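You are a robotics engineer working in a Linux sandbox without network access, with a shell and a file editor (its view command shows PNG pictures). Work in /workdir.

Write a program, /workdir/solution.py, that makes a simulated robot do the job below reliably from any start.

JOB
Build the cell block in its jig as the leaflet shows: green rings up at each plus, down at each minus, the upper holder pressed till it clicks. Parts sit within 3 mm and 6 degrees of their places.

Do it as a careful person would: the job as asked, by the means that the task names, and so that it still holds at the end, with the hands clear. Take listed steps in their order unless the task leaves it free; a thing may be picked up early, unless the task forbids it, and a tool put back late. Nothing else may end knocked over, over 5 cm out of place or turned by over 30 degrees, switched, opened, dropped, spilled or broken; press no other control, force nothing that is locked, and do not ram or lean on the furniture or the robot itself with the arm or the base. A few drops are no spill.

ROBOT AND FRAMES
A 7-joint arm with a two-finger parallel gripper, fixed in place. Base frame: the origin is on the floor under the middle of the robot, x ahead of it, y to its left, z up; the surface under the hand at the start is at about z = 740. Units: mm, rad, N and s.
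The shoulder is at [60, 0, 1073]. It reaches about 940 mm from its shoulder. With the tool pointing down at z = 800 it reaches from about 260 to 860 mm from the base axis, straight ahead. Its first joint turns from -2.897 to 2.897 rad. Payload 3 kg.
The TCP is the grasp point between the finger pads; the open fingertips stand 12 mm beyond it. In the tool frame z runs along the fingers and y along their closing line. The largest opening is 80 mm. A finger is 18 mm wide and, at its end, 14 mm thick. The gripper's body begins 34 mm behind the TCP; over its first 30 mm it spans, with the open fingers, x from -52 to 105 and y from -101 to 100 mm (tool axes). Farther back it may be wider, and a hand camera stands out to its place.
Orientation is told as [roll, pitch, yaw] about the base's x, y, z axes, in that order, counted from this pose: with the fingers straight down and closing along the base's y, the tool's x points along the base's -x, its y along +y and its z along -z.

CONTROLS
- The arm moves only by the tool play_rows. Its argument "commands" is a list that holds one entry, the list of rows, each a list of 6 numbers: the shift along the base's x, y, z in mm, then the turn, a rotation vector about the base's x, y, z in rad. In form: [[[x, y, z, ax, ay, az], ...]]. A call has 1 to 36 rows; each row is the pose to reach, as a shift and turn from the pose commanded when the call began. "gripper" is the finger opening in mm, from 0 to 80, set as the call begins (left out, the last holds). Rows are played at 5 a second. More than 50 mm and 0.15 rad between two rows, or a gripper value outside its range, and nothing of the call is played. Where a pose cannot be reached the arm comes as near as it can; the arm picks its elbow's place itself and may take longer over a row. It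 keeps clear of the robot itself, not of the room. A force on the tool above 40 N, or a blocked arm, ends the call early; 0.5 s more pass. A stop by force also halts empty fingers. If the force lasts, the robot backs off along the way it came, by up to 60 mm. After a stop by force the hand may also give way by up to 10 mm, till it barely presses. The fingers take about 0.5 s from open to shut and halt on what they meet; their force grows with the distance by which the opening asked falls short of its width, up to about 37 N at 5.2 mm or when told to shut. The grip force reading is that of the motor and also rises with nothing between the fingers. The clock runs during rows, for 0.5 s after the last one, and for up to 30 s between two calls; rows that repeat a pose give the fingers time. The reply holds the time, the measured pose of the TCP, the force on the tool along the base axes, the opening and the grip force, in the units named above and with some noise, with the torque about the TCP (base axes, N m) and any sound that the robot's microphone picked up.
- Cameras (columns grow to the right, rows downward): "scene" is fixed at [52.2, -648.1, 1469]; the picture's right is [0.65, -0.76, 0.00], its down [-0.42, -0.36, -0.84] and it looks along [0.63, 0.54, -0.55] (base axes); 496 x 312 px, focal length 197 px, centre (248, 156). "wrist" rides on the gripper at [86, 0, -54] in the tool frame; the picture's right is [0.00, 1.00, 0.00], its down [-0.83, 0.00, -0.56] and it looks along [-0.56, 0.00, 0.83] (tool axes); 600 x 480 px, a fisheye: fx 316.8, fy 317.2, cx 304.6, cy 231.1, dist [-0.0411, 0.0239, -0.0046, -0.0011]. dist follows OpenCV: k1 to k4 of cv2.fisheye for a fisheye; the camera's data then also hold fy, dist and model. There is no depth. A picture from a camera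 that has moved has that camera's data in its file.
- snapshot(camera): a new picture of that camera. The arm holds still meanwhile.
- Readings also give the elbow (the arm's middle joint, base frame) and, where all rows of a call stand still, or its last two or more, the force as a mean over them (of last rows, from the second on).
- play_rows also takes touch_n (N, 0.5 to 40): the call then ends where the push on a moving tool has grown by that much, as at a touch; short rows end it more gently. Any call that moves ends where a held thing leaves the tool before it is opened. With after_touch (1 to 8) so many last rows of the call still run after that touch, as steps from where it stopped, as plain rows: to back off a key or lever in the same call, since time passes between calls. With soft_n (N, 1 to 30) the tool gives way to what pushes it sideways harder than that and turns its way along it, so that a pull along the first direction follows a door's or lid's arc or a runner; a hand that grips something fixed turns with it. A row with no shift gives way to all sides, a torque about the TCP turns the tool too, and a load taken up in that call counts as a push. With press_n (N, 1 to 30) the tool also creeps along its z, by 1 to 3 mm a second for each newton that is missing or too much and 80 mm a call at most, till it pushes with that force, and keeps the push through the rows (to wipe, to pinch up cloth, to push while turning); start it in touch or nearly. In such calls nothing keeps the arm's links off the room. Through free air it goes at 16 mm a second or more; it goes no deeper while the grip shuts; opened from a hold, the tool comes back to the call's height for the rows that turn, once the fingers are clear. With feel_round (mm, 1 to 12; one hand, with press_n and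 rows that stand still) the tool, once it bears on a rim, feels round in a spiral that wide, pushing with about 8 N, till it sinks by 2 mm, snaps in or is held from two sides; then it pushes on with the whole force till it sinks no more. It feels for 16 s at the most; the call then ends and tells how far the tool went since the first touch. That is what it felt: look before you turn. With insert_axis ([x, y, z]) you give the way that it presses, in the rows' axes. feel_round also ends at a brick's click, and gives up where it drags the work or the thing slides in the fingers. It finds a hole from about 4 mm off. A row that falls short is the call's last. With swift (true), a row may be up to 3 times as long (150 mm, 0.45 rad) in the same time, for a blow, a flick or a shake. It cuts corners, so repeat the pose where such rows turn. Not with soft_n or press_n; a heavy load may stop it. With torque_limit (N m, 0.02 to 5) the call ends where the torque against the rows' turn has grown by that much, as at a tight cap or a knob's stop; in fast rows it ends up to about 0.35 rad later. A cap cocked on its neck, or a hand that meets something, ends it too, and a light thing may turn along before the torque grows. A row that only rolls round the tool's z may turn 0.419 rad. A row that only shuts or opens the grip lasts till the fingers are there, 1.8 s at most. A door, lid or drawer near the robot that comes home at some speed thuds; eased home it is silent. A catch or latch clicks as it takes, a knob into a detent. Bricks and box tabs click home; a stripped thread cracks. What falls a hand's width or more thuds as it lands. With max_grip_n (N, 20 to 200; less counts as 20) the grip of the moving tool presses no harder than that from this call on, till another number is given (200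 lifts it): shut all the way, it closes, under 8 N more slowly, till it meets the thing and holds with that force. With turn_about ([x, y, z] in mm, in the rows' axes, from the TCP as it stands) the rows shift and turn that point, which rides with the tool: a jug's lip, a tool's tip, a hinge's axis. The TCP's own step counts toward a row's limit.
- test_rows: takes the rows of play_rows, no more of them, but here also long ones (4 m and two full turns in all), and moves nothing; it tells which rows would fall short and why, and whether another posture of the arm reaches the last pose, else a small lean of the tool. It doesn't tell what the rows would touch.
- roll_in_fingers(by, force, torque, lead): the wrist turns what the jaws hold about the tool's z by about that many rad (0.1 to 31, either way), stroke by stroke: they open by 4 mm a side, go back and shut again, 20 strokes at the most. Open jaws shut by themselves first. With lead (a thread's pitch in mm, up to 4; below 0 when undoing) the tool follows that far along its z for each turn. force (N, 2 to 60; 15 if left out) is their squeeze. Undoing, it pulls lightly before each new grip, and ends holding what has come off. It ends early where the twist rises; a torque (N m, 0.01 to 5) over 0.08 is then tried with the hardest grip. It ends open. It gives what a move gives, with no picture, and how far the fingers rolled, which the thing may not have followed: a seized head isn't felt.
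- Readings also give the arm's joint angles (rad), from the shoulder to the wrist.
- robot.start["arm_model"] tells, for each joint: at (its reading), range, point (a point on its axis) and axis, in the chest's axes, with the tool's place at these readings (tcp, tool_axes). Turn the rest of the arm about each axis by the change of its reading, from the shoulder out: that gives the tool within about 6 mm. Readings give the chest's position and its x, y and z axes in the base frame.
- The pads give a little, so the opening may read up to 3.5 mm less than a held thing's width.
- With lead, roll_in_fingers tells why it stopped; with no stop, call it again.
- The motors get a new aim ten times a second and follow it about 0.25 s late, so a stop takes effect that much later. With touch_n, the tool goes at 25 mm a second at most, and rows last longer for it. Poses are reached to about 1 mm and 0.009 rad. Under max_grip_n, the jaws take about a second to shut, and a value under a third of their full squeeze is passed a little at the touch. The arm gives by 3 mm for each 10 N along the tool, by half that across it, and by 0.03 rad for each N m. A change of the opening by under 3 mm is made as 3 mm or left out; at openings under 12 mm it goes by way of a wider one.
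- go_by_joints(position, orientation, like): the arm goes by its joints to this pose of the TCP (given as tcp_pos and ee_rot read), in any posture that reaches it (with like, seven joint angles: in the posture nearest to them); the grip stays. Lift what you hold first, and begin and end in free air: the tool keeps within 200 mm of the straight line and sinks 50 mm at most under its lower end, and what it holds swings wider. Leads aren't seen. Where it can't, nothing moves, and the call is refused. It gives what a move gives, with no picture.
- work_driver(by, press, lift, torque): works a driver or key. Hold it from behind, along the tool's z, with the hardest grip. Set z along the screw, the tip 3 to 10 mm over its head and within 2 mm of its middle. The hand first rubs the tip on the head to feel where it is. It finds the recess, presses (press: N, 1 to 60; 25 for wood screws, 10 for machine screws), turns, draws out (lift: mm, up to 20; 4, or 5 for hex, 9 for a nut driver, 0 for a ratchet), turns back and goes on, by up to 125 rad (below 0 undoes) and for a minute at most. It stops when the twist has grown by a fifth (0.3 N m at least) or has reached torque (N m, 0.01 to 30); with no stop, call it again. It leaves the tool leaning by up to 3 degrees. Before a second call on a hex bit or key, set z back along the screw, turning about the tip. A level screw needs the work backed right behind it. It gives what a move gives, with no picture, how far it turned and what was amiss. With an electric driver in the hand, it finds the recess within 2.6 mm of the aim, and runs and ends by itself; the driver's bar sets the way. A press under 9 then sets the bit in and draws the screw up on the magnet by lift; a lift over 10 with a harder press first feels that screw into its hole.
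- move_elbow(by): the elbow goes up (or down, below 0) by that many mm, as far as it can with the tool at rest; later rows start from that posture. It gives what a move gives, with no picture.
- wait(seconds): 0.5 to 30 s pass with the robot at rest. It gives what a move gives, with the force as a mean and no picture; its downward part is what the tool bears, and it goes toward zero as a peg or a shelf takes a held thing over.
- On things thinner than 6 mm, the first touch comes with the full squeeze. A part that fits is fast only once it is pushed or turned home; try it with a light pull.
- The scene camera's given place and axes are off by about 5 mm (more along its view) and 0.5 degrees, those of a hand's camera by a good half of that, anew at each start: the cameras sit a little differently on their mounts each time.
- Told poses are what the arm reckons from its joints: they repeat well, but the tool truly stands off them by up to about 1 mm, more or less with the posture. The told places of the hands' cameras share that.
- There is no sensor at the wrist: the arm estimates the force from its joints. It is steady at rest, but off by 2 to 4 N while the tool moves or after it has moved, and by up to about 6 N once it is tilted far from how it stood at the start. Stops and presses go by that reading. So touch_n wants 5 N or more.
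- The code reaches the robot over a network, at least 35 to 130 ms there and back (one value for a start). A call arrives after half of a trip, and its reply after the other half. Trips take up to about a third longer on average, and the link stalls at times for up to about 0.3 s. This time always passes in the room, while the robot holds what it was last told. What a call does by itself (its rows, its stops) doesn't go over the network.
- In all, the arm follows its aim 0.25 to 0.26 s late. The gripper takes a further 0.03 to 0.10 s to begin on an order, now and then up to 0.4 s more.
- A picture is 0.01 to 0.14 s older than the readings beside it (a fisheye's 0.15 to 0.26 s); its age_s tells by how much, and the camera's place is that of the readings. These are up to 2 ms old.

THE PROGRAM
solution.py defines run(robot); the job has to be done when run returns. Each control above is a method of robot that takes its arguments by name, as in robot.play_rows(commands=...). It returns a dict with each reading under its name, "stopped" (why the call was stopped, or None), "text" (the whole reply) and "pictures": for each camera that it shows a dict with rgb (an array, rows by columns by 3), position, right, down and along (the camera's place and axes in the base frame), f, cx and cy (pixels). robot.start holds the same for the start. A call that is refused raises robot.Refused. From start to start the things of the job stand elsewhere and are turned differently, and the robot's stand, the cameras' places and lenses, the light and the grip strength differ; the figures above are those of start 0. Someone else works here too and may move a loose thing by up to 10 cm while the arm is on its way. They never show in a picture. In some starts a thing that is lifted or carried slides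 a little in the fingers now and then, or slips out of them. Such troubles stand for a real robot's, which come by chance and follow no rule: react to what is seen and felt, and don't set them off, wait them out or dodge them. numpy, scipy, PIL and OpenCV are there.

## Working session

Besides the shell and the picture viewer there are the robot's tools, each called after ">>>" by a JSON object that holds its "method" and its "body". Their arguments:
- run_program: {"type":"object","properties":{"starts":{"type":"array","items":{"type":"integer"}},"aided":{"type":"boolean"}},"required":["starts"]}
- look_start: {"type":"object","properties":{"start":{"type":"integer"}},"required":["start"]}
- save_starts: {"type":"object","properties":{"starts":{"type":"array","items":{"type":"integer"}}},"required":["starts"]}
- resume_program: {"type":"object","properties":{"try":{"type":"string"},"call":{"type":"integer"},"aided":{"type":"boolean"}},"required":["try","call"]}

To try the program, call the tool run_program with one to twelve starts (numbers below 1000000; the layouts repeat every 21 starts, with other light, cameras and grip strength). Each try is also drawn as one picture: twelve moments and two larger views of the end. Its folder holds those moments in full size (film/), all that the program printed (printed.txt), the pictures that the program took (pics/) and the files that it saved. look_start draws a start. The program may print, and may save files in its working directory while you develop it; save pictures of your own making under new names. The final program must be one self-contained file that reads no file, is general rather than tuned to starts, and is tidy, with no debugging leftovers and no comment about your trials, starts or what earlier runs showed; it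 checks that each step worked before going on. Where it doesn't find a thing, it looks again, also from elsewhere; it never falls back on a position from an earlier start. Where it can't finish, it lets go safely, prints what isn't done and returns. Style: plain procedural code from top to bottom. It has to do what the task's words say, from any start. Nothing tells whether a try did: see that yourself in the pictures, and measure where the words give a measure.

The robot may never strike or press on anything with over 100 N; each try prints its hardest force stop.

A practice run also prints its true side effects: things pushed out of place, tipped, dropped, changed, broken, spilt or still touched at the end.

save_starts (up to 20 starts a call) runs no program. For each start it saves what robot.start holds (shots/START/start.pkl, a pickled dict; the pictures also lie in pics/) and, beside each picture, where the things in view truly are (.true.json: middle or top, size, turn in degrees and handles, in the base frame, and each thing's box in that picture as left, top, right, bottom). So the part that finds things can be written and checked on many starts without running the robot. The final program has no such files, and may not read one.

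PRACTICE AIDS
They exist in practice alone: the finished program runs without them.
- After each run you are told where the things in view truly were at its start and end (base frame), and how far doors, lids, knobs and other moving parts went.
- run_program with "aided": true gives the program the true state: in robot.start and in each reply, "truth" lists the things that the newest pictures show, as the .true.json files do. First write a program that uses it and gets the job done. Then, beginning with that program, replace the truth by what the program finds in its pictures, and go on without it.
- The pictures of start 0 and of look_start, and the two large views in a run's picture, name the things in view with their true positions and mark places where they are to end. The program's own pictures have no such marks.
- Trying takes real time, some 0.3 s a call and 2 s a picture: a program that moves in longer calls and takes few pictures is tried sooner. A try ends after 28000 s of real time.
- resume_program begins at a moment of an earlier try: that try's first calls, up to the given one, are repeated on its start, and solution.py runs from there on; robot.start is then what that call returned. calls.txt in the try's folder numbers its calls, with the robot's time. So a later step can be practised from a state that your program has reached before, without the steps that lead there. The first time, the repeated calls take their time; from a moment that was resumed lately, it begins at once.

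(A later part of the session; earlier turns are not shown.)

```bash
cd /workdir && cat src/i_job.py src/g_plan.py
```

```text
# ---------------------------------------------------------------- the job

def leaflet_steps(signs):
    """What is built in, in order: a name, the kind of part, what it goes on, its poses there, and a cell's sign."""
    steps = [('lower holder', 'lower holder', 'jig', [flat(0, 0, 1.8, yaw) for yaw in (0, 180)], 1)]
    for sign, mark in ((1, 'plus'), (-1, 'minus')):
        steps += [(f'{mark} cell in the {row} row, column {column + 1}', 'cell', 'lower holder',
                   [flat(COLUMNS[column], v, 36.9, yaw) @ pose(rotation=turn('x', 90 - 90 * sign))
                    for yaw in range(0, 360, 15)], sign)
                  for row, v in (('far', 17.5), ('near', -17.5)) for column in range(6) if signs[column] == sign]
    steps += [('board', 'board', 'lower holder', [flat(0, 0, 2, yaw) for yaw in (0, 180)], 1),
              ('upper holder', 'upper holder', 'lower holder', [flat(0, 0, 62.6, yaw) for yaw in (0, 180)], 1)]
    return steps + [(f'nickel plate {k + 1}', 'plate', 'upper holder', [flat(u, 0, 11.7, yaw) for yaw in (0, 180)], 1)
                    for k, u in enumerate(POCKETS)]


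def inspect_board(board):
    """Look at one face of the board from two sides, and measure its upper edge and its stand."""
    middle = move(board['pose'], (0, 0, 25))
    yaw = bearing(middle) + wrap(yaw_of(board['pose']) + 90 - bearing(middle), 180)
    views = [look_from(within_reach(facing(middle, yaw + side, 230, 35))) for side in (-30, 30)]
    locate(board, views)
    height = TABLE + 7.5 * (board['pose'][2, 3] > TABLE + 4)
    if in_its_stand(board):
        fits = [refit(thing('stand', board['pose'] @ pose((u, 0, -7.5))), views, reaches=(12, 6, 3, 2))
                for u in (0, -15, 15, -30, 30)]
        S['stand']['pose'], _ = max(fits, key=lambda result: result[1])
    T, _ = fit(board, views, [2, 2, 0.3, 1.5, 0, 1], nearby(board), (5, 3, 2))
    debug('inspect', as_step(inv(board['pose']) @ T), as_step(inv(T) @ S['stand']['pose']))
    board['pose'] = levelled(T @ pose((0, 0, 60)), height)


def choose_part(kind, seats, sign):
    """A loose part for these seats and the grasp for it. The farthest part that will do goes first."""
    parts = sorted(known(kind, placed=False), key=lambda item: -radius(item['pose'][:3, 3]))
    if not parts:
        raise Trouble(f'no {kind} was found')
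    for item in parts:
        if end_up(item) == sign:
            if kind == 'board':
                inspect_board(item)
            hold = choose_grasp(item, seats, grasps(item))
            if hold is not None:
                return item, hold
    # A cell that stands the other way up is turned over only if it is not needed as it is.
    spare = [item for item in parts if end_up(item) != -sign or kind == 'plate'
             or kind == 'cell' and sum(end_up(other) == -sign for other in known(kind)) > PARTS[kind] / 2]
    if not spare:
        raise Trouble(f'no {kind} for this place was found')
    item = min(spare, key=lambda item: (-sign * end_up(item), radius(item['pose'][:3, 3])))
    if kind != 'board':
        bring_nearer(item, sign)
        return None, None
    hold = choose_grasp(item, on_the_mat(item, 1) if end_up(item) else across_the_block(), grasps(item, roughly=True))
    propped = abs(item['pose'][2, 1]) < 0.975
    if not end_up(item) and (hold is None or propped and choose_drag(item)[0] is not None):
        drag_into_the_open(item)
    return item, hold


def clicked():
    return bool(S['heard'] & {'snap', 'click'})


def press_home(holder):
    """Press on the upper holder with the shut fingers, keeping it in the middle of the block, till it clicks.

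    If it does not, its pose is left as it was seen, so that it can be taken off again.
    """
    glide(raised(S['aim'], 25))
    seen, share = refit(thing(holder['kind'], raised(holder['pose'], 4)), [look()], 2.0, 3.0)
    debug('resting', seen[:3, 3] - holder['pose'][:3, 3], round(share, 2))
    if share < 0.4:
        raise Trouble('the upper holder does not sit on the cells')
    if seen[2, 3] > holder['pose'][2, 3] + 8.5:
        holder['pose'] = seen
        return
    middle = tool_pose(move(holder['pose'], (0, 0, 23.7)), angles_of(S['aim'])[0])
    T = pose((seen - holder['pose'])[:3, 3] * (1, 1, 0)) @ middle
    fingers(0)
    glide(raised(T, 10), pace=8, touch_n=12)
    settle(raised(T, 10), 0.4)
    rest = S['reading']['contact_force'][2]
    for height in range(3, -14, -2):
        stopped = follow([raised(T, height)] * 3)
        push = S['reading']['contact_force'][2] - rest
        debug('press', height, (S['tool'] - middle)[:3, 3], S['reading']['contact_force'])
        if stopped or clicked() or push > 30:
            break
        if push > 3:
            T = pose((middle - S['tool'])[:3, 3] * (0.7, 0.7, 0)) @ T
    for pace in (2, 5):
        if not clicked():
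            glide(raised(T, 10))
            push_down(raised(T, -20), 38, pace)
            debug('hard press', (S['tool'] - middle)[:3, 3], S['reading']['contact_force'])
    glide(raised(middle, 15), pace=8)
    if not clicked():
        holder['pose'] = seen


def sits(item, views):
    """Whether the views show a thing where it belongs. If so, it counts as built in."""
    T, share = refit(item, [over_the_block(item, view) for view in views], rise=2.0)
    off = T[:3, 3] - item['pose'][:3, 3]
    debug('placed', off, as_step(inv(item['pose']) @ T)[3:], round(share, 2))
    if share > 0.4 and np.linalg.norm(off[:2]) < 3 and abs(off[2]) < 4:
        item['placed'] = True
        if item['kind'].endswith('holder'):
            yaw = yaw_of(S['jig']['pose'])
            item['pose'] = flat(*T[:2, 3], item['pose'][2, 3], yaw + wrap(yaw_of(T) - yaw, 180))
    return 'placed' in item


def inspect_block(holder):
    """Look straight down on the block, and measure where it stands."""
    middle = np.r_[holder['pose'][:2, 3], TABLE + 82]
    yaw = bearing(middle) + 30 + wrap(yaw_of(holder['pose']) - bearing(middle) - 30, 180)
    view = look_from(facing(middle, yaw, 170, 25), gripper=80.0)
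    measure_base(holder, view)
    S['jig']['pose'], _ = refit(S['jig'], [view], 1.0, 0.3, (5, 3, 2), may_turn=False)
    return view


def confirm(item, base):
    """Check by sight, if need be from several sides, that a thing sits where it was put."""
    glide(raised(S['aim'], 25))
    views, middle, seat = [look()], item['pose'][:3, 3], inv(base['pose']) @ item['pose']
    if sits(item, views):
        return
    views += [inspect_block(base)] + look_round(middle)
    item['pose'] = base['pose'] @ seat
    if not sits(item, views):
        raise Trouble(f"the {item['kind']} does not sit in its place")


def build_in(kind, base_kind, seats, sign):
    base = known(base_kind, placed=True)[0]
    straighten_arm()
    if kind in ('upper holder', 'plate'):
        inspect_block(base)
    for _ in range(2):
        item, hold = choose_part(kind, [base['pose'] @ seat for seat in seats], sign)
        if hold is not None:
            break
    else:
        raise Trouble(f'the {kind} cannot be gripped')
    debug('PART', kind, item['pose'][:3, 3], angles_of(tool_on(item, hold)), inv(hold['grip'])[:3, 3])
    for _ in range(3):
        pick(item, hold)
        lift()
        if kind == 'board' and not end_up(item):
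            take_by_its_faces(item)
        if kind == 'board' and not hold['drop']:
            regrip_board(item)
        S['heard'] = set()
        insert(item, base, seats)
        let_go()
        if kind == 'upper holder' and not clicked():
            press_home(item)
        if kind != 'upper holder' or clicked():
            return confirm(item, base)
        print('The upper holder has not clicked; it is taken off and set on again.')
    raise Trouble('the upper holder does not click')


def clear_hand():
    """After a step went wrong: put down what is still held, and raise the hand."""
    item = S['held']
    if item is not None and S['reading']['opening'] > max(0.2, item['hold']['width'] - 4):
        try:
            glide(above(S['aim']), pace=12)
            item['pose'] = S['aim'] @ item['grip']
            land(item, on_the_mat(item, end_up(item)))
        except Trouble:
            if S['held'] is not None:
                push_down(raised(S['aim'], TABLE - S['aim'][2, 3]), 8, 5)
    S['held'] = None
    fingers(min(80, max(S['reading']['opening'] + 8, 14)))
    follow(leg(S['aim'], above(S['aim']), 12))
    follow(leg(S['aim'], tool_pose(polar(560, bearing(S['aim'][:3, 3]), 980), angles_of(S['aim'])[0]), 25))


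def prepare(robot):
    """Find the jig, calibrate on it and survey the bench; returns the steps to do."""
    S.update(robot=robot, held=None, heard=set(), tried=[], surveys=-1)
    note(robot.start)
    S['aim'] = S['tool']
    learn_camera(robot.start['pictures']['wrist'], S['tool'])
    jig = S['jig'] = find_jig(make_view(robot.start['pictures']['wrist'], robot.start['opening']))
    straighten_arm()
    steps = leaflet_steps(read_marks(jig, calibrate(jig)))
    jig['placed'], S['things'] = True, [jig]
    take_stock()
    return steps


def look_in_seat(kind, base_kind, seats):
    """Look for a missing part in its seat, and tell whether it is there. Elsewhere on the block it counts as loose."""
    item = thing(kind, known(base_kind, placed=True)[0]['pose'] @ seats[0])
    middle, block = item['pose'][:3, 3], S['jig']['pose'][:3, 3]
    S['things'] = [other for other in S['things']
                   if 'placed' in other or other['kind'] != kind or np.linalg.norm(other['pose'][:3, 3] - middle) > 10]
    if not missing(kind):
        return False
    views = look_round(middle)
    if kind != 'upper holder' and sits(item, views):
        S['things'].append(item)
        return True
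    if kind == 'cell':
        add_cells_in_the_block(views)
    on_top = [(move(S['jig']['pose'], (u, 0, 85)), block[2] + 72) for u in (0, -60, 60)]
    for point, floor in [(middle + (0, 0, 8), move(item['pose'], cloud(kind))[:, 2].min())] + on_top:
        if missing(kind):
            add_stray(kind, views, point, floor)
    return False


def do_step(name, kind, base_kind, seats, sign):
    """Do one step; after a mishap, take stock anew and try again."""
    for attempt in range(12):
        try:
            if attempt:
                clear_hand()
                take_stock()
                if look_in_seat(kind, base_kind, seats):
                    return
                for cell in known('cell', placed=False):
                    if within(S['jig'], cell['pose'][:3, 3], (90, 40)):
                        move_aside(cell, on_the_mat(cell, end_up(cell)))
                debug(checkpoint('stock'))
            debug('STEP', name)
            return build_in(kind, base_kind, seats, sign)
        except (Trouble, S['robot'].Refused) as trouble:
            print(f'{name}: {trouble}')
    raise Trouble(f'gave up on the {name}')


def run(robot):
    steps = [('whole block',)]
    try:
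        steps = prepare(robot)
        while steps:
            debug(checkpoint(steps=steps))
            do_step(*steps[0])
            steps.pop(0)
        print('The cell block is built.')
    except Exception as trouble:
        print(f'Stopped: {trouble}. Not done:', '; '.join(step[0] for step in steps))
    try:
        clear_hand()
    except (Trouble, robot.Refused) as trouble:
        print(f'The hand could not be cleared: {trouble}')

# ---------------------------------------------------------------- choosing a grasp

def cloud(kind):
    """Points that fill a thing's shape."""
    clouds = S.setdefault('clouds', {})
    if kind not in clouds:
        points = []
        for part in SHAPES[kind]:
            low, high = np.r_[part['outline'].min(0), part['z'][0]], np.r_[part['outline'].max(0), part['z'][1]]
            axes = [np.linspace(a, b, int((b - a) / 9) + 2) for a, b in zip(low, high)]
            grid = np.stack(np.meshgrid(*axes), -1).reshape(-1, 3)
            edges = part['edges'][:, 0]
            points += [grid[(grid @ part['normals'].T <= part['offsets'] + 0.01).all(1)],
                       edges[(edges[:, 2] > high[2] - 0.01) | (np.arange(len(edges)) % 5 == 0)]]
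        clouds[kind] = np.vstack(points)
    return clouds[kind]


def obstacles(middle, *without):
    points = np.vstack([move(item['pose'], cloud(item['kind'])) for item in S['things']
                        if not any(item is other for other in without)])
    return points[np.linalg.norm(points[:, :2] - middle[:2], axis=1) < 330]


def clearance(T, opening, points):
    """The least distance of fingers, hand, camera and wrist from these points and from the bench."""
    y = opening / 2
    boxes = np.array([[(-9, y, -3), (9, y + 14, 12)], [(-10, y, -34), (10, y + 22, -3)],
                      [(-52, -101, -64), (52, 101, -34)], [(-60, -101, -260), (60, 101, -64)],
                      [(52, -35, -120), (105, 35, -34)]], float)
    wrist = 88 * unit(move(inv(T), SHOULDER) * (1, 1, 0)) - (0, 0, 207)
    up = np.array([T[2, 0], -abs(T[2, 1]), T[2, 2]])
    lowest = T[2, 3] + np.minimum(boxes[:, 0] * up, boxes[:, 1] * up).sum(1).min()
    p = move(inv(T), points[points[:, 2] > lowest - 12])
    gaps = [np.linalg.norm(p - wrist, axis=1).min(initial=82) - 70]
    p[:, 1] = abs(p[:, 1])
    gaps += [np.linalg.norm(p - np.clip(p, low, high), axis=1).min(initial=12) for low, high in boxes]
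    return min(*gaps, 4 * (lowest - TABLE))


def grasp(item, point, yaw, tilt, width, room=12, cost=0.0, drop=0.0, roll=0.0, twist=0.0):
    """A way to hold a thing: the tool at a point, tilted about the fingers' closing line.

    The fingers open by `room` more than its `width`. `drop` is how far over its seat the thing has to be let go.
    With `roll` or `twist` the fingers stand askew to the thing, and swing it round by that much as they close.
    """
    T = tool_pose(point, yaw) @ pose(rotation=turn('y', tilt))
    return {'grip': inv(T) @ item['pose'], 'width': width, 'widest': width + 2 + abs(roll) / 4, 'drop': drop,
            'opening': min(80, width + room + (abs(roll) + abs(twist)) / 2),
            'skew': inv(T) @ turned(T, turn('ZXZ', [yaw + twist, roll, -yaw]), T[:3, 3]),
            'cost': cost + abs(tilt) / 2 + abs(twist) + 2 * abs(roll)}


def tool_on(item, hold):
    """Where the tool has to be for this grasp."""
    return item['pose'] @ inv(hold['grip']) @ hold['skew']


def either_way(largest, steps=(0, 7, 14, 22, 30, 37, 43, 50)):
    return sorted({side * angle for angle in steps for side in BOTH if angle <= largest})


def cell_grasps(cell, roughly):
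    middle, axis = cell['pose'][:3, 3], cell['pose'][:3, 2]
    if end_up(cell):
        top, yaws = middle + 35 * end_up(cell) * axis, range(0, 360, 15)
        return ([grasp(cell, top - (0, 0, depth), yaw, tilt, 21, cost=8 - depth, roll=roll)
                 for depth in (8, 0) for yaw in yaws for tilt in either_way(50 if roughly else 30)
                 for roll in either_way(32 * roughly, (0, 12, 24, 32))]
                + [grasp(cell, top + (0, 0, 3.5), yaw, 0, 21, cost=25 + 70 * roughly, drop=8.5) for yaw in yaws])
    along = np.degrees(np.arctan2(axis[1], axis[0]))
    across = [grasp(cell, middle + x * axis + (0, 0, 6 + abs(tilt) / 30 + high), along + a, tilt, 21,
                    cost=abs(x) / 10 + 3 * high, twist=twist)
              for x in (0, 30, -30) for a in (0, 180) for tilt in either_way(43) for high in (0, 3.5)
              for twist in either_way(30, (0, 15, 30))]
    return across + [grasp(cell, middle + (0, 0, 6 + abs(tilt) / 30), along + a, tilt, 70, cost=15)
                     for a in (90, 270) for tilt in either_way(43)]


def grasps(item, roughly=False):
    """Ways to hold a thing for building it in or, `roughly`, just for bringing it nearer."""
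    kind, standing = item['kind'], end_up(item)
    if kind == 'cell':
        return cell_grasps(item, roughly)
    # The grips are worked out on a level copy at the origin; they hold for the thing however it lies.
    copy = thing(kind, pose(rotation=turn('x', 0 if standing == 1 else 90)))
    if kind == 'lower holder' and not standing:
        return [grasp(copy, (x, -along, 7), yaw, tilt, 8.7, 16, abs(along - 40) / 4)
                for x in (78, -78) for along in (28, 40, 50) for yaw in (90, 270) for tilt in either_way(43)]
    if kind == 'lower holder':
        return [grasp(copy, (x, 0, 74.5 + abs(tilt) / 12), yaw, tilt, 4.6, 18)
                for x in (80, -80) for yaw in (90, 270) for tilt in either_way(43 if roughly else 14)]
    if kind == 'upper holder':
        by_a_tab = [grasp(copy, (x, 0, 15 + abs(tilt) / 12 + abs(roll) / 4), yaw, tilt, 14,
                          cost=30, roll=roll, twist=twist)
                    for x in (84, -84) for yaw in (0, 180) for tilt in either_way(37)
                    for roll in either_way(16, (0, 8, 16)) for twist in either_way(20, (0, 20)) if roughly]
        return by_a_tab + [grasp(copy, (x, 0, 14.5 + abs(tilt) / 15), yaw, tilt, 59.5, cost=abs(x) / 3)
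                           for x in either_way(62 * roughly, (0, 24.5, 49, 62)) for yaw in (0, 180)
                           for tilt in either_way(37 if roughly else 22)]
    if kind == 'caddy':
        return [grasp(copy, (x, 0, 23), yaw, tilt, 74)
                for x in (46, -46) for yaw in (0, 180) for tilt in either_way(50)]
    if upturned_plate(item):
        # By its raised edge, and gently, since its lowest edge is pressed on the mat as the fingers swing it round.
        quarters = round(uphill(item) / 90)
        copy['pose'] = copy['pose'] @ flat(0, 0, 0, 90 * quarters)
        return [dict(grasp(copy, (0, 0, 24.5 if quarters % 2 else 29), yaw, tilt, 0.4, 10, roll=roll), force=20)
                for yaw in (0, 180) for tilt in either_way(37) for roll in either_way(54, (0, 10, 20, 28, 36, 45, 54))]
    if kind == 'plate':
        return [grasp(copy, (0, 0, 15 + abs(tilt) / 12), yaw, tilt, 14 if yaw % 180 else 0.6, 16, yaw % 180 / 6,
                      twist=twist)
                for yaw in range(0, 360, 90 if roughly else 180) for tilt in either_way(43 if roughly else 30)
                for twist in either_way(30 * (roughly and yaw % 180 == 0), (0, 15, 30))]
    if not standing:
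        return [grasp(copy, (x, -33, high + min(3, abs(tilt) / 6)), yaw, tilt, 65.8, 14,
                      abs(x) / 4 + abs(tilt) + 2 * abs(twist) + 2 * high, twist=twist)
                for x in either_way(60, (0, 20, 40, 60)) for yaw in (0, 180) for tilt in either_way(37)
                for twist in either_way(12, (0, 12)) for high in (11, 13)]
    if not roughly:
        return [grasp(copy, (0, 0, 67), yaw, 0, 1.6, 18, drop=16) for yaw in (0, 180)]
    return [grasp(copy, (x, 0, 66 + abs(tilt) / 12), yaw, tilt, 1.6, 18, abs(x) / 6 + 2 * abs(twist), twist=twist)
            for x in either_way(70, (0, 25, 50, 70)) for yaw in (0, 180) for tilt in either_way(50)
            for twist in either_way(25, (0, 7, 14, 20, 25))]


def rating(T, opening, points):
    """What it costs to put the hand at T; infinite where it cannot go."""
    angles = angles_of(T)
    wrist, sideways = angles[0] - bearing(T[:3, 3]), angles[1:] @ unit(T[:2, 3] - SHOULDER[:2])
    reach = min(reach_left(T), reach_left(above(T)))
    if T[2, 2] > -0.6 or abs(wrist - 45) > min(150, 165 - abs(sideways)) or reach < 3:
        return np.inf
    gap = clearance(T, opening, points)
    return np.inf if gap < 1.2 else 40 / gap + abs(wrist - 30) / 60 + 6 * max(0, 8 - reach)


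def best_seat(hold, seats, points):
    """Of the poses that a held thing may end in, the one that suits the hand best: (cost, pose)."""
    return min(((rating(raised(seat, hold['drop'] + 1.5) @ inv(hold['grip']), hold['width'] + 6, points), seat)
                for seat in seats), key=lambda option: option[0])


def times_tried(T):
    """How often the hand has gone for a thing at this place, and from this side."""
    steps = [as_step(inv(T) @ earlier) for earlier in S['tried']]
    return sum(np.linalg.norm(step[:3]) < 15 and np.linalg.norm(step[3:]) < 10 for step in steps)


def choose_grasp(item, seats, options, ignoring=()):
    """The best grasp that serves both for picking a thing up and for setting it on one of the seats."""
    here, there = obstacles(item['pose'][:3, 3], item, *ignoring), obstacles(seats[0][:3, 3], item, *ignoring)
    everything = np.vstack([here, move(item['pose'], cloud(item['kind']))])
    best, choice = np.inf, None
    for hold in sorted(options, key=lambda hold: hold['cost']):
        if hold['cost'] + 6 > best:
            break
        T = tool_on(item, hold)
        cost = hold['cost'] + rating(T, hold['opening'], here)
        way_in = [T] + [raised(backed(T, 45), z) for z in (0, 15, 30, 45, 60)]
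        if (cost + 3 < best and reach_left(above(way_in[1])) > 2
                and all(reach_left(U) > 2 and clearance(U, hold['opening'], everything) > 1.2 for U in way_in)):
            cost += best_seat(hold, seats, there)[0] + 8 * times_tried(T)
            if cost < best:
                best, choice = cost, hold
    return choice


def choose_drag(item, distance=90):
    """Where the shut fingers, set on a thing, begin a drag into the open that sweeps up nothing else, and its shift."""
    body = move(item['pose'], cloud(item['kind']))
    middle, footprint = body.mean(0), cKDTree(body[:, :2])
    others = obstacles(middle, item)
    spots = [middle, middle + 0.6 * (min(body, key=radius) - middle)]
    spots = [np.r_[spot[:2], body[footprint.query_ball_point(spot[:2], 10), 2].max(initial=TABLE)] for spot in spots]
    options = []
    for way in (turn('z', heading)[:, 0] for heading in range(0, 360, 10)):
        gaps = np.array([footprint.query((others - s * way)[:, :2])[0] for s in np.linspace(0, distance, 6)])
        swept = ((gaps[0] > 9) & (gaps.min(0) < 6) | (gaps[-1] < 6)).sum()
        cost = swept - gaps[-1].min(initial=40) + abs(radius(middle + distance * way) - 600) / 5
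        if upturned_plate(item):
            # The fingers would slide off its slope, so they come down behind it and push it along.
            spots = [np.r_[(middle - 50 * way)[:2], TABLE + 4]]
        options += [(cost + abs(tilt) / 3 + 25 * k, way,
                     tool_pose(spot + (0, 0, abs(tilt) / 6), yaw) @ pose(rotation=turn('y', tilt)))
                    for k, spot in enumerate(spots) for yaw in range(0, 360, 30)
                    for tilt in either_way(45, (0, 15, 30, 45)) if cost < 120]
    for _, way, T in sorted(options, key=lambda option: option[0]):
        path = [pose(s * way) @ backed(T, 12) for s in np.linspace(0, distance, 5)]
        if all(rating(U, 0, others) < 20 for U in path + [raised(path[0], 20)]):
            return path[0], distance * way
    return None, None


def rake_poses(item, caddy, overlap, aside, shift):
    """Poses in which a caddy, sloping away from the robot, overlaps a thing's top and can be drawn back by `shift`."""
    body = move(item['pose'], cloud(item['kind']))
    top = np.r_[body[body[:, 2] > body[:, 2].max() - 3, :2].mean(0), body[:, 2].max()]
    others = cKDTree(obstacles(top, item, caddy, *cells_in(caddy)))
    poses = [flat(*top, bearing(top) + heading) @ pose(rotation=turn('y', slope)) @ flat(overlap - 66, y, 0, yaw)
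             for heading in (0, -15, 15) for slope in (12, 20) for y in (0, -aside, aside) for yaw in (0, 180)]
    steps = np.vstack([np.linspace((0, 0, 0), end, 6) for end in (shift, (0, 0, 120))])
    return [T for T in poses if move(T, cloud('caddy'))[:, 2].min() > TABLE + 1
            and others.query(move(T, cloud('caddy')) + steps[:, None])[0].min() > 8]


def choose_rake(item, shift):
    """The emptiest caddy that reaches over a thing, the grasp for it and the poses in which it does."""
    caddies = sorted(known('caddy'), key=lambda caddy: len(cells_in(caddy)))
    for aside, caddy, overlap in product((25, 44, 55), caddies, (45, 35, 25, 15, 5, -5)):
        seats = rake_poses(item, caddy, overlap, aside, shift)
        hold = choose_grasp(caddy, seats, grasps(caddy), cells_in(caddy)) if seats and end_up(caddy) == 1 else None
        if hold is not None:
            return caddy, hold, seats
    raise Trouble(f"the {item['kind']} is out of reach")
```

```bash
cd /workdir && cat dev/final.py && python dev/final.py && wc -l solution.py && grep -n "debug\|checkpoint\|desc(" solution.py | head; python -c "import ast;ast.parse(open('solution.py').read())" && cp solution.py dev/final_067.py
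```

```text
"""final.py [out]: the build without debug lines"""
import glob,re,ast,sys,builtins
s='\n\n'.join(open(f).read().strip('\n')+'\n' for f in sorted(glob.glob('/workdir/src/*.py')))
s=''.join(l for l in s.splitlines(True) if not l.lstrip().startswith('debug('))
s=re.sub(r'\n{4,}','\n\n\n',s)
tree=ast.parse(s)
loads={n.id for n in ast.walk(tree) if isinstance(n,ast.Name) and isinstance(n.ctx,ast.Load)}
top=set()
for n in tree.body:
    if isinstance(n,(ast.FunctionDef,ast.ClassDef)): top.add(n.name)
    elif isinstance(n,(ast.Import,ast.ImportFrom)): top|={a.asname or a.name for a in n.names}
    elif isinstance(n,ast.Assign): top|={m.id for t in n.targets for m in ast.walk(t) if isinstance(m,ast.Name)}
print('unused top:',top-loads-{'run'})
for f in tree.body:
    if isinstance(f,ast.FunctionDef):
        st={n.id for n in ast.walk(f) if isinstance(n,ast.Name) and isinstance(n.ctx,ast.Store)}|{a.arg for n in ast.walk(f) if isinstance(n,ast.arguments) for a in n.args+([n.vararg] if n.vararg else [])+([n.kwarg] if n.kwarg else [])}|{n.name for n in ast.walk(f) if isinstance(n,(ast.FunctionDef,ast.ExceptHandler)) and n is not f and n.name}
        ld={n.id for n in ast.walk(f) if isinstance(n,ast.Name) and isinstance(n.ctx,ast.Load)}
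        if st-ld-{'_'}: print('unused in',f.name,st-ld-{'_'})
        if ld-st-top-set(dir(builtins)): print('UNDEFINED in',f.name,ld-st-top-set(dir(builtins)))
        if st&top: print('shadow in',f.name,st&top)
for i,l in enumerate(s.split('\n'),1):
    if len(l)>120: print('long',i,len(l))
print(len(s.split('\n')),'lines', 'debug' in s, 'desc(' in s)
open(sys.argv[1] if len(sys.argv)>1 else '/workdir/solution.py','w').write(s)
unused top: set()
UNDEFINED in through {'pace'}
UNDEFINED in glide {'pace'}
1819 lines False False
1818 solution.py
```

```bash
cd /workdir && cat src/b_pics.py src/c_models.py src/f_find.py
```

```text
# ---------------------------------------------------------------- pictures

# Colour classes, one bit each, so that they can be joined with |.
MAT, PURPLE, BLUE, ORANGE, YELLOW, RED, BLACK, GREY, RING, PCB, HIDDEN = (1 << i for i in range(11))
MAT_RGB = np.array([74.0, 140.0, 109.0])


def balance(rgb):
    """Scale the colours so that the bench mat looks the same in any light."""
    r, g, b = rgb[::4, ::4].reshape(-1, 3).T + 1.0
    mat = (g > 50) & (abs(r / g - 0.53) < 0.16) & (abs(b / g - 0.78) < 0.16)
    if mat.sum() > 400:
        S['gain'] = MAT_RGB / np.median(np.c_[r, g, b][mat], axis=0)
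    return (rgb * S.get('gain', 1.0)).astype(np.float32)


def classify(rgb):
    h, s, v = cv2.split(cv2.cvtColor(cv2.GaussianBlur(rgb, (0, 0), 0.6), cv2.COLOR_RGB2HSV))
    rules = [((v < 85) & (s * v < 18), BLACK),
             (s < 0.2, GREY),
             ((h > 243) & (h < 320), PURPLE),
             ((h > 195) & (h <= 243), BLUE),
             ((h >= 320) | (h < 10), RED),
             (h < 36, ORANGE),
             (h < 75, YELLOW),
             ((s > 0.42) & (h < 145) & (v > 140), RING),
             ((s > 0.6) & (h < 152), PCB)]
    return np.select(*zip(*rules), MAT).astype(np.uint16)


def camera_pose(picture):
    u, _, v = np.linalg.svd(np.array([picture[k] for k in ('right', 'down', 'along')], float).T)
    return pose(picture['position'], u @ v)


def project(points):
    """Pixels of points given in the fisheye camera's frame."""
    focal, middle, k = S['lens']
    r = np.hypot(points[..., 0], points[..., 1]) + 1e-9
    a = np.minimum(np.arctan2(r, points[..., 2]), 1.5)
    return middle + focal * points[..., :2] * (a * np.polyval(k, a * a) / r)[..., None]


def rays(pixels):
    """Directions, in the camera's frame, in which these pixels look."""
    focal, middle, k = S['lens']
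    xy = (pixels - middle) / focal
    a = d = np.linalg.norm(xy, axis=-1, keepdims=True) + 1e-9
    for _ in range(6):
        a = d / np.polyval(k, a * a)
    return np.concatenate([xy * np.sin(a) / d, np.cos(a)], -1)


def learn_camera(picture, tool):
    """Note the lens, the camera's place on the tool, and where each pixel looks."""
    S['lens'] = (np.array([picture['f'], picture['fy']]), np.array([picture['cx'], picture['cy']]),
                 np.r_[picture['dist'][::-1], 1.0])
    S['mount'], S['mount error'] = inv(tool) @ camera_pose(picture), np.zeros(6)
    rows, columns = picture['rgb'].shape[:2]
    S['rays'] = rays(np.dstack(np.meshgrid(np.arange(columns), np.arange(rows))).astype(float))


def make_view(picture, opening):
    """A picture with its colour classes; the hand and the dark corners count as hidden."""
    rgb = balance(picture['rgb'].astype(np.float32))
    label = classify(rgb)
    eye, d = S['mount'][:3, 3], S['rays'] @ S['mount'][:3, :3].T
    back = np.maximum(-d[..., 0], 1e-6)
    on_fingers = ((eye[2] + (eye[0] - 11) * d[..., 2] / back < 15)
                  & ((eye[0] + 9) * abs(d[..., 1]) / back > opening / 2 - 3))
    label[on_fingers | (back > 2.6 * d[..., 2]) | (S['rays'][..., 2] < 0.5)] = HIDDEN
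    label[[0, -1]] = label[:, [0, -1]] = HIDDEN
    return {'rgb': rgb, 'label': label, 'tool': camera_pose(picture) @ inv(S['mount'])}


def camera_of(view):
    return view['tool'] @ nudge(S['mount error']) @ S['mount']


def labels_at(view, pixels):
    rows, columns = view['label'].shape
    return view['label'][np.clip(np.rint(pixels[..., 1]).astype(int), 0, rows - 1),
                         np.clip(np.rint(pixels[..., 0]).astype(int), 0, columns - 1)]



def colour_share(views, points, colours):
    """The share of these points, as far as the views show them, that has one of the colours."""
    label = np.concatenate([labels_at(view, project(move(inv(camera_of(view)), points))) for view in views])
    return ((label & colours) > 0).sum() / max(1, (label != HIDDEN).sum())

# ---------------------------------------------------------------- shapes of the things

def prism(colour, corners, z0, z1):
    """A convex upright solid: its bounding planes, and points along its edges."""
    a = np.array(corners, float)
    b = np.roll(a, -1, 0)
    sides = np.c_[unit(b - a)[:, ::-1] * (1, -1), np.zeros(len(a))]
    up = np.array([0, 0, 1.0])
    edges = []
    for i, side in enumerate(sides):
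        for p, q, other in (((*a[i], z1), (*b[i], z1), up), ((*a[i], z0), (*b[i], z0), -up),
                            ((*a[i], z0), (*a[i], z1), sides[i - 1])):
            p, q = np.array(p), np.array(q)
            count = max(1, int(np.linalg.norm(q - p) / 4))
            edges += [(p + (q - p) * (k + 0.5) / count, unit(q - p), side, other) for k in range(count)]
    return {'colour': colour, 'outline': a, 'z': (z0, z1), 'edges': np.array(edges),
            'normals': np.vstack([sides, up, -up]), 'offsets': np.r_[(sides[:, :2] * a).sum(1), z1, -z0]}


def box(colour, x0, x1, y0, y1, z0, z1):
    (x0, x1), (y0, y1) = sorted((x0, x1)), sorted((y0, y1))
    return prism(colour, [(x0, y0), (x1, y0), (x1, y1), (x0, y1)], z0, z1)


def rod(colour, x, y, r, z0, z1):
    a = np.arange(24) * np.pi / 12
    return prism(colour, np.c_[np.cos(a), np.sin(a)] * r * 1.005 + (x, y), z0, z1)


BOTH = (-1, 1)
COLUMNS = (np.arange(6) - 2.5) * 24.5
SOCKETS = [(u, v) for v in (17.5, -17.5) for u in COLUMNS]
POCKETS = (-49.0, 0.0, 49.0)
MARKS_AT = -52.0
PARTS = {'lower holder': 1, 'cell': 12, 'board': 1, 'upper holder': 1, 'plate': 3}
SLEEVE = PURPLE | BLUE | RED

# The block's frame has x along its rows and y away from the jig's strip of marks.
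# A cell's z points to its plus end.
SHAPES = {
    'jig': [box(GREY, -115, 115, -61.5, 54.9, -8, 0)]
    + [box(ORANGE, s * 40.4, s * 72.5, t * 31.1, t * 40.4, 0, 7.3) for s in BOTH for t in BOTH]
    + [box(ORANGE, s * 84.3, s * 95.4, -14, 14, 0, 8) for s in BOTH],
    'lower holder': [box(BLACK, -73.7, 73.7, -29.9, 29.9, 0, 1.8)]
    + [rod(BLACK, u, v, 11.8, 1.8, 15.3) for u, v in SOCKETS]
    + [box(BLACK, s * 77.5, s * 82.4, -6.9, 6.9, 0, 72.2) for s in BOTH]
    + [box(BLACK, s * 73.7, s * 77.5, -6.9, 6.9, 0, 60.2) for s in BOTH],
    'upper holder': [box(BLUE, -73.5, 73.5, -29.6, 29.6, 9.4, 11.7), box(BLUE, -86.2, 86.2, -7, 7, 9.4, 11.7)]
    + [box(BLUE, -73.5, 73.5, s * 28.7, s * 29.6, 11.7, 14.5) for s in BOTH]
    + [box(BLUE, s * 72.6, s * 73.5, -28.7, 28.7, 11.7, 14.5) for s in BOTH]
    + [box(BLUE, s * 84, s * 86.2, -7, 7, 1, 9.4) for s in BOTH]
    + [rod(BLUE, u, v, 12.1, 0, 9.4) for u, v in SOCKETS],
    'cell': [rod(SLEEVE, 0, 0, 10.25, -35, 25.3), rod(GREY, 0, 0, 10.3, 25.3, 32),
             rod(SLEEVE, 0, 0, 10.3, 32, 34.8), rod(GREY, 0, 0, 8.3, -35.2, -35),
             rod(RING, 0, 0, 9.9, 34.8, 34.9), rod(GREY, 0, 0, 5.1, 34.9, 35)],
    'board': [box(PCB | RING, -76.9, 76.9, -0.8, 0.8, 0, 65.8)]
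    + [box(GREY, s * 33, s * 60, s * -3.5, s * -0.8, 18.2, 28.1) for s in BOTH]
    + [box(BLACK, s * -60, s * -44, s * -2.3, s * -0.8, 16.2, 32) for s in BOTH]
    + [box(BLACK, s * (x - 4.5), s * (x + 4.5), s * -2.3, s * -0.8, 18, 28)
       for s in BOTH for x in (-27.4, -14.4, -1.5, 11.5)],
    'stand': [box(ORANGE, -49.7, 49.7, -30, 30, 0, 6), box(ORANGE, -45.3, 45.3, -11.7, 11.7, 6, 18.5)],
    'plate': [box(GREY, -22.5, 22.5, -27, 27, 0, 0.4), box(GREY, -7, 7, -0.3, 0.3, 0.4, 20)],
    'caddy': [box(YELLOW, -66, 66, -43, 43, 0, 6)]
    + [rod(YELLOW, x, y, 14, 6, 24) for x in (-46, 0, 46) for y in (-23, 23)],
    'leaflet': [box(GREY, -215, 215, 0, 40, 0, 300)],
}


# Each part as a mere line or sheet: its colour, the height of its middle, and its half sizes.
BODIES = {'lower holder': (BLACK, 8, (74, 30, 0)), 'cell': (PURPLE, -4.8, (0, 0, 33)),
          'board': (PCB | RING, 33, (77, 0, 33)), 'upper holder': (BLUE, 9, (74, 30, 0)),
          'plate': (GREY, 0, (22, 27, 0))}


def thing(kind, T):
    return {'kind': kind, 'pose': T}


# ---------------------------------------------------------------- finding the things

def find_jig(view):
    views = [view]
    start = bearing(S['tool'][:3, 3])
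    for azimuth in (0, -35, 35, None):
        for _, x, y, yaw in search(views, 'jig', polar(450, start / 2, 0), 550, 0.55):
            T, share = fit(thing('jig', flat(x, y, TABLE + 8.2, yaw)), views[-1:], [8, 8, 0, 0, 0, 4])
            if share > 0.35:
                return thing('jig', T)
        if azimuth is not None:
            views.append(look_from(tool_pose(polar(480, azimuth, 1040), azimuth)))
    raise Trouble('the jig was not found')


def camera_shift(views):
    """How far the camera is off its told place, as the black tips of the open fingers show it."""
    black = np.mean([classify(view['rgb']) == BLACK for view in views], 0) > 0.7
    _, blobs = cv2.connectedComponents(black.astype(np.uint8))
    across, offsets = np.zeros((3, 3)), np.zeros(3)
    for side in BOTH:
        tip = np.array([3.0, side * 43.32, 0.85])
        u, v = project(move(inv(S['mount']), tip)).astype(int)
        sight = S['mount'][:3, :3] @ unit(S['rays'][blobs == np.median(blobs[v - 9:v + 10, u - 9:u + 10])].mean(0))
        across += np.eye(3) - np.outer(sight, sight)
        offsets += (np.eye(3) - np.outer(sight, sight)) @ (tip - S['mount'][:3, 3])
    return np.linalg.solve(across, offsets)


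def calibrate(jig):
    """Look at the jig from several sides, and solve for its pose and the camera's true mount."""
    middle, ahead = jig['pose'][:3, 3], yaw_of(jig['pose']) + 90
    views = [look_from(facing(middle, ahead + yaw, distance, slant))
             for yaw, distance, slant in ((-80, 270, 22), (0, 330, 30), (0, 250, 0), (90, 270, 22), (170, 270, 15))]
    S['mount error'] = np.r_[camera_shift(views), 0, 0, 0]
    jig['pose'], share = fit(jig, views, [8, 8, 0.2, 0.15, 0.15, 3], reaches=(8, 5, 3, 2, 2),
                             mount_spread=[0.1, 0.05, 0.1, 0.7, 0.7, 0.7])
    if share < 0.5:
        raise Trouble('the jig could not be measured')
    return views


def read_marks(jig, views):
    """The sign of each column: 1 where the jig's strip has a red plus, else -1."""
    cross = np.array([(0, 0, 0), (3, 0, 0), (-3, 0, 0), (0, 3, 0), (0, -3, 0)])
    shares = [colour_share(views, move(jig['pose'], cross + (u, MARKS_AT, 0)), RED) for u in COLUMNS]
    debug('marks', np.array(shares))
    return [1 if share > max(shares) / 2 else -1 for share in shares]


def survey(jig):
    """Pictures of the whole bench, from other places each time."""
    straighten_arm()
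    S['surveys'] += 1
    inner, aside = ((470, 0), (410, 8), (440, -8))[S['surveys'] % 3]
    stops = [(inner, a) for a in (40, 11, -18, -47)] + [(720, a) for a in (-50, -29, -8, 13, 34)]
    views = []
    for distance, azimuth in stops:
        azimuth += bearing(jig['pose'][:3, 3]) + aside
        views.append(look_from(tool_pose(polar(distance, azimuth, 1020), azimuth)))
    return views


def known(kind, placed=None):
    return [item for item in S['things'] if item['kind'] == kind and placed in (None, 'placed' in item)]


def alike(kind):
    """The known things that have a part's colour."""
    return known(kind) + known('jig') * (kind == 'plate')


def nearby(item, distance=170):
    """The other things that may hide this one."""
    return [other for other in S['things'] if other is not item and other['kind'] != 'leaflet'
            and np.linalg.norm(other['pose'][:2, 3] - item['pose'][:2, 3]) < distance]


def best_views(views, point, count=3):
    """The views that show a point, and what is around it, from nearest by."""
    around = point + 40 * np.array([(0, 0, 0), (1, 0, 0), (-1, 0, 0), (0, 1, 0), (0, -1, 0)])
    costs = []
    for view in views:
        hidden = labels_at(view, project(move(inv(camera_of(view)), around))) == HIDDEN
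        costs.append(np.inf if hidden[0] else np.linalg.norm(camera_of(view)[:3, 3] - point) + 100 * hidden.sum())
    return [views[k] for k in np.argsort(costs)[:count] if costs[k] < np.inf]


def blot_out(view, items):
    """The view with these things blotted out."""
    label = view['label'].copy()
    for item in items:
        points = move(inv(camera_of(view)) @ item['pose'], 1.1 * cloud(item['kind']))
        if points[:, 2].min() > 20:
            cv2.fillConvexPoly(label, cv2.convexHull(np.rint(project(points)).astype(np.int32)), HIDDEN)
    return dict(view, label=label)


def end_up(item):
    """1 for a thing the right way up, -1 for one upside down, 0 for one on its side or a leaning cell or board."""
    up = item['pose'][2, 2]
    return int(np.sign(up)) if abs(up) > (0.97 if item['kind'] in ('cell', 'board') else 0.7) else 0


def upturned_plate(item):
    return item['kind'] == 'plate' and end_up(item) != 1


def uphill(item):
    """The turn about a tilted thing's own z that takes its steepest way up into its y."""
    return np.degrees(np.arctan2(*item['pose'][2, :2]))


def within(item, point, half_sizes):
    """Whether, seen from above, a point lies in a rectangle round a thing's middle."""
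    return (abs(move(inv(item['pose']), point)[:2]) < half_sizes).all()


def cells_in(caddy):
    return [cell for cell in known('cell') if within(caddy, cell['pose'][:3, 3], (66, 43))]


def in_its_stand(board):
    near = [np.linalg.norm((board['pose'] - stand['pose'])[:2, 3]) < 35 for stand in known('stand')]
    return end_up(board) and any(near)


def refit(item, views, shift=4.0, rise=0.6, reaches=(8, 5, 3, 2), joined=(), may_turn=True, may_tilt=False):
    """Fit a thing that rests on something: it is free to shift and turn, but as a rule hardly to rise, nor to tilt."""
    spin = 0 if not may_turn or (item['kind'] == 'cell' and end_up(item)) else shift
    return fit(item, views, [shift, shift, rise, 6 * may_tilt, 6 * may_tilt, spin], nearby(item), reaches,
               pose(rotation=item['pose'][:3, :3].T), joined=joined)


def band_share(cell, views):
    """How well the white band shows at that end of a cell which is taken for plus."""
    sights = [unit(move(inv(cell), camera_of(view)[:3, 3]) * (1, 1, 0)) for view in views]
    return sum(colour_share([view], move(cell, 10.3 * sight + [(0, 0, z) for z in (27, 28.6, 30)]), GREY) / len(views)
               for view, sight in zip(views, sights))


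def tab_down(plate):
    """A slanting plate looks alike either way up. It is upturned if its tab then just reaches the mat."""
    upturned = plate @ pose(rotation=turn('x', 180 * (plate[2, 2] > 0)))
    return upturned if abs(move(upturned, [(7, 0, 20), (-7, 0, 20)])[:, 2].min() - TABLE) < 5 else plate


def refit_loose(item, views):
    """Fit a loose thing. If it fits poorly as it is, it may have come to lie on something else."""
    kind, lying = item['kind'], end_up(item) == 0
    askew = 0.04 < abs(item['pose'][2, 2]) < 0.997
    T, share = refit(item, views, rise=3.0 if askew else 0.6, may_tilt=askew)
    if share < 0.65 and (lying or kind not in ('cell', 'board', 'stand')):
        propped, better = max((refit(thing(kind, raised(item['pose'], height)), views, 5.0, 5.0, (12, 8, 5, 3, 2),
                                     may_tilt=True) for height in (0, 10, 22)), key=lambda result: result[1])
        if better > max(0.5, share + 0.15) and move(propped, cloud(kind))[:, 2].min() > TABLE - 3:
            debug('propped', kind, desc(propped), share, better)
            T, share = propped, better - 0.1
    return T, share


def body_pose(kind, point, views, floor):
    """By random trials, the pose near a point in which a part's body keeps to its colour and ends where that ends."""
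    colour, _, half = BODIES[kind]
    maps = [dict(view, label=np.sqrt(cv2.GaussianBlur(((view['label'] & colour) > 0) + 0.3 * (view['label'] == HIDDEN),
                                                      (0, 0), 3))) for view in views]
    probes = np.array(list(product(*(np.r_[np.linspace(5 - h, h - 5, 5), -h - 9, h + 9] if h else [0] for h in half))))
    inside = (abs(probes) <= half).all(1)
    weight = np.where(inside, 1 / inside.sum(), -0.5 / (~inside).sum())
    random, middles, turns = np.random.default_rng(0), point[None], Rotation.identity(1)
    for shift, swing in ((25, 2), (12, 0.4), (6, 0.15), (3, 0.07), (1.5, 0.03)):
        chosen = random.integers(len(middles), size=5000)
        middles = middles[chosen] + random.normal(0, shift, (5000, 3))
        turns = Rotation.from_rotvec(random.normal(0, swing, (5000, 3))) * turns[chosen]
        points = middles[:, None] + probes @ turns.inv().as_matrix()
        score = sum(labels_at(view, project(move(inv(camera_of(view)), points))) @ weight for view in maps)
        best = np.argsort(-score * (points[:, inside, 2].min(1) > floor - 3))[:40]
        middles, turns = middles[best], turns[best]
    return pose(middles[0], turns[0].as_matrix())


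def add_if_new(kind, T, confirmed):
    apart = 15 if kind == 'cell' else 25
    if confirmed and all(np.linalg.norm(T[:3, 3] - other['pose'][:3, 3]) > apart for other in known(kind)):
        S['things'].append(thing(kind, tab_down(T) if kind == 'plate' else T))


def add_stray(kind, views, point, floor=TABLE):
    """Add the part that lies, leans or stands near this point, above the level `floor`, if its outline confirms it."""
    masked = [blot_out(view, [item for item in alike(kind) if item['pose'][2, 3] > floor - 10]) for view in views]
    body, middle = body_pose(kind, point, best_views(masked, point, 5), floor), pose((0, 0, BODIES[kind][1]))
    showing = best_views(views, body[:3, 3])
    for reaches in ((12, 8, 5, 3, 2), (5, 3, 2)):
        fits = [refit(thing(kind, body @ pose((0, 0, z), turn('x', flip)) @ inv(middle)), showing, 4.0, 4.0, reaches,
                      may_tilt=True) for flip in (0, 180) for z in (-7, 0, 7)]
        T, share = max(fits, key=lambda result: result[1] + 0.3 * (kind == 'cell') * band_share(result[0], showing))
        body = T @ middle
    debug('stray', point, kind, desc(T), [round(float(s), 2) for U, s in fits])
    # With so much grey about, a plate has to match well, and on the block to lie about level.
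    likely = share > 0.42 if kind != 'plate' else share > 0.65 and (floor == TABLE or abs(T[2, 2]) > 0.75)
    add_if_new(kind, T, likely and move(T, cloud(kind))[:, 2].min() > floor - 5)


def add_cells_in_the_block(views):
    """Add the cells that have fallen upright into a socket, or between four sockets."""
    holder = known('lower holder', placed=True)[0]['pose']
    places = [(u, v, 36.9) for u, v in SOCKETS] + [(u - 12.25, 0, 50.3) for u in COLUMNS[1:]]
    for place, flip in product(places, (0, 180)):
        T, share = refit(thing('cell', holder @ pose(place, turn('x', flip))), views, 2.0, reaches=(5, 3, 2))
        add_if_new('cell', T, share > 0.6 and missing('cell'))


def guesses(pattern, x, y, yaw):
    """The poses that a match of a pattern stands for."""
    if pattern.endswith('end'):
        in_caddy = any(within(caddy, (x, y, TABLE), (66, 43)) for caddy in known('caddy'))
        return [pose((x, y, TABLE + 35 + 6 * in_caddy), turn('x', 0 if pattern == 'plus end' else 180))]
    if pattern == 'lying holder':
        return [flat(x, y, TABLE + 32, yaw + a) @ pose((0, v, 0), turn('x', 105)) for a in (0, 180) for v in (0, 12)]
    if pattern == 'lying board':
        return [flat(x, y, TABLE + 3, yaw + a) @ pose((0, 33, 0), turn('x', 90)) for a in (0, 180)]
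    if pattern == 'stand':
        return [flat(x, y, TABLE + 7.5, yaw) @ pose((u, v, 0)) for u in (0, -20, 20) for v in (-17, 0, 17)]
    return [flat(x, y, TABLE, yaw)]


def places_of(pattern, views, least):
    """Where a pattern matches anywhere on the bench but in the leaflet's pictures, best first."""
    found = search(views, pattern, polar(600, bearing(S['jig']['pose'][:3, 3]) - 8, 0), 640, least)
    pages = [thing('leaflet', levelled(leaflet['pose'], TABLE) @ pose((0, 215, 0))) for leaflet in known('leaflet')]
    return [(x, y, yaw) for _, x, y, yaw in found
            if radius((x, y)) < 1000 and not any(within(page, (x, y, TABLE), (210, 200)) for page in pages)]


def missing(kind):
    return dict(PARTS, caddy=2)[kind] - len(known(kind))


def add_things(kind, pattern, views, least, least_share=0.4):
    """Add the missing things of a kind that match a pattern and whose outline confirms it."""
    # The block's place is left out, and for the grey plates all of the grey jig.
    left_out = (115, 58) if kind == 'plate' else (80, 32)
    if not missing(kind):
        return
    for x, y, yaw in places_of(pattern, views, least)[:missing(kind) + 8]:
        if missing(kind) and not within(S['jig'], (x, y, TABLE), left_out):
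            poses = guesses(pattern, x, y, yaw)
            showing = best_views(views, poses[0][:3, 3])
            T, share = max((refit_loose(thing(kind, T), showing) for T in poses), key=lambda result: result[1])
            add_if_new(kind, T, share > least_share)


def take_stock():
    """Survey the bench and list anew all that is not yet built in."""
    jig = S['jig']
    views = S['survey'] = survey(jig)
    S['things'] = [item for item in S['things'] if 'placed' in item]
    S['things'] += [thing('leaflet', flat(x, y, TABLE, yaw) @ pose(rotation=turn('x', -30))) for _, x, y, yaw
                    in search(views, 'leaflet', polar(850, bearing(jig['pose'][:3, 3]) - 5, 0), 200, 0.6)[:1]]
    add_things('caddy', 'caddy', views, 0.4)
    add_things('cell', 'plus end', views, 0.42)
    add_things('cell', 'minus end', views, 0.6)
    add_things('upper holder', 'upper holder', views, 0.4)
    add_things('lower holder', 'lower holder', views, 0.4)
    add_things('lower holder', 'lying holder', views, 0.3)
    add_things('plate', 'plate', views, 0.4, 0.75)
    # In its stand the board shows little of itself; unless it lies somewhere, a faint match will do.
    for pattern, least_share in (('stand', 0.45), ('lying board', 0.4), ('stand', 0.2)):
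        add_things('board', pattern, views, 0.3, least_share)
    for board in filter(end_up, known('board', placed=False)):
        S['stand'] = thing('stand', raised(board['pose'], -7.5))
    S['things'] += [S['stand']] if 'stand' in S else []
    # Wherever the colour of a missing part is not accounted for, the hand takes a closer look.
    for kind in filter(missing, PARTS):
        masked = [blot_out(view, alike(kind)) for view in views]
        for x, y, _ in places_of(f'stray {kind}', masked, 0.3)[:missing(kind) + 1]:
            point = np.array([x, y, TABLE + 25])
            if missing(kind):
                add_stray(kind, look_round(point) + views, point)
    add_things('plate', 'plate', views, 0.4, 0.55)


def free_spot(without):
    """A place on the bare mat, in easy reach, far from other things and the bench's front edge, and not overused."""
    jig = S['jig']['pose']
    middle = bearing(jig[:3, 3])
    around = np.array([(x, y, 0) for x in range(-100, 101, 25) for y in range(-100, 101, 25)])

    def merit(spot):
        room = np.linalg.norm(obstacles(spot, without)[:, :2] - spot[:2], axis=1).min(initial=170)
        bare = colour_share(best_views(S['survey'], spot, 1) or S['survey'], spot + around, MAT)
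        forward = max(0, -60 - move(inv(jig), spot)[1])
        used = sum(np.linalg.norm((T[:3, 3] - spot)[:2]) < 40 for T in S['tried'])
        return (room + 200 * bare - forward / 2 - 8 * max(0, used - 2)
                - abs(radius(spot) - 560) / 5 - abs(bearing(spot) - middle) / 2)

    return max((polar(r, middle + a, TABLE) for r in range(440, 681, 40) for a in range(-42, 43, 6)), key=merit)
```

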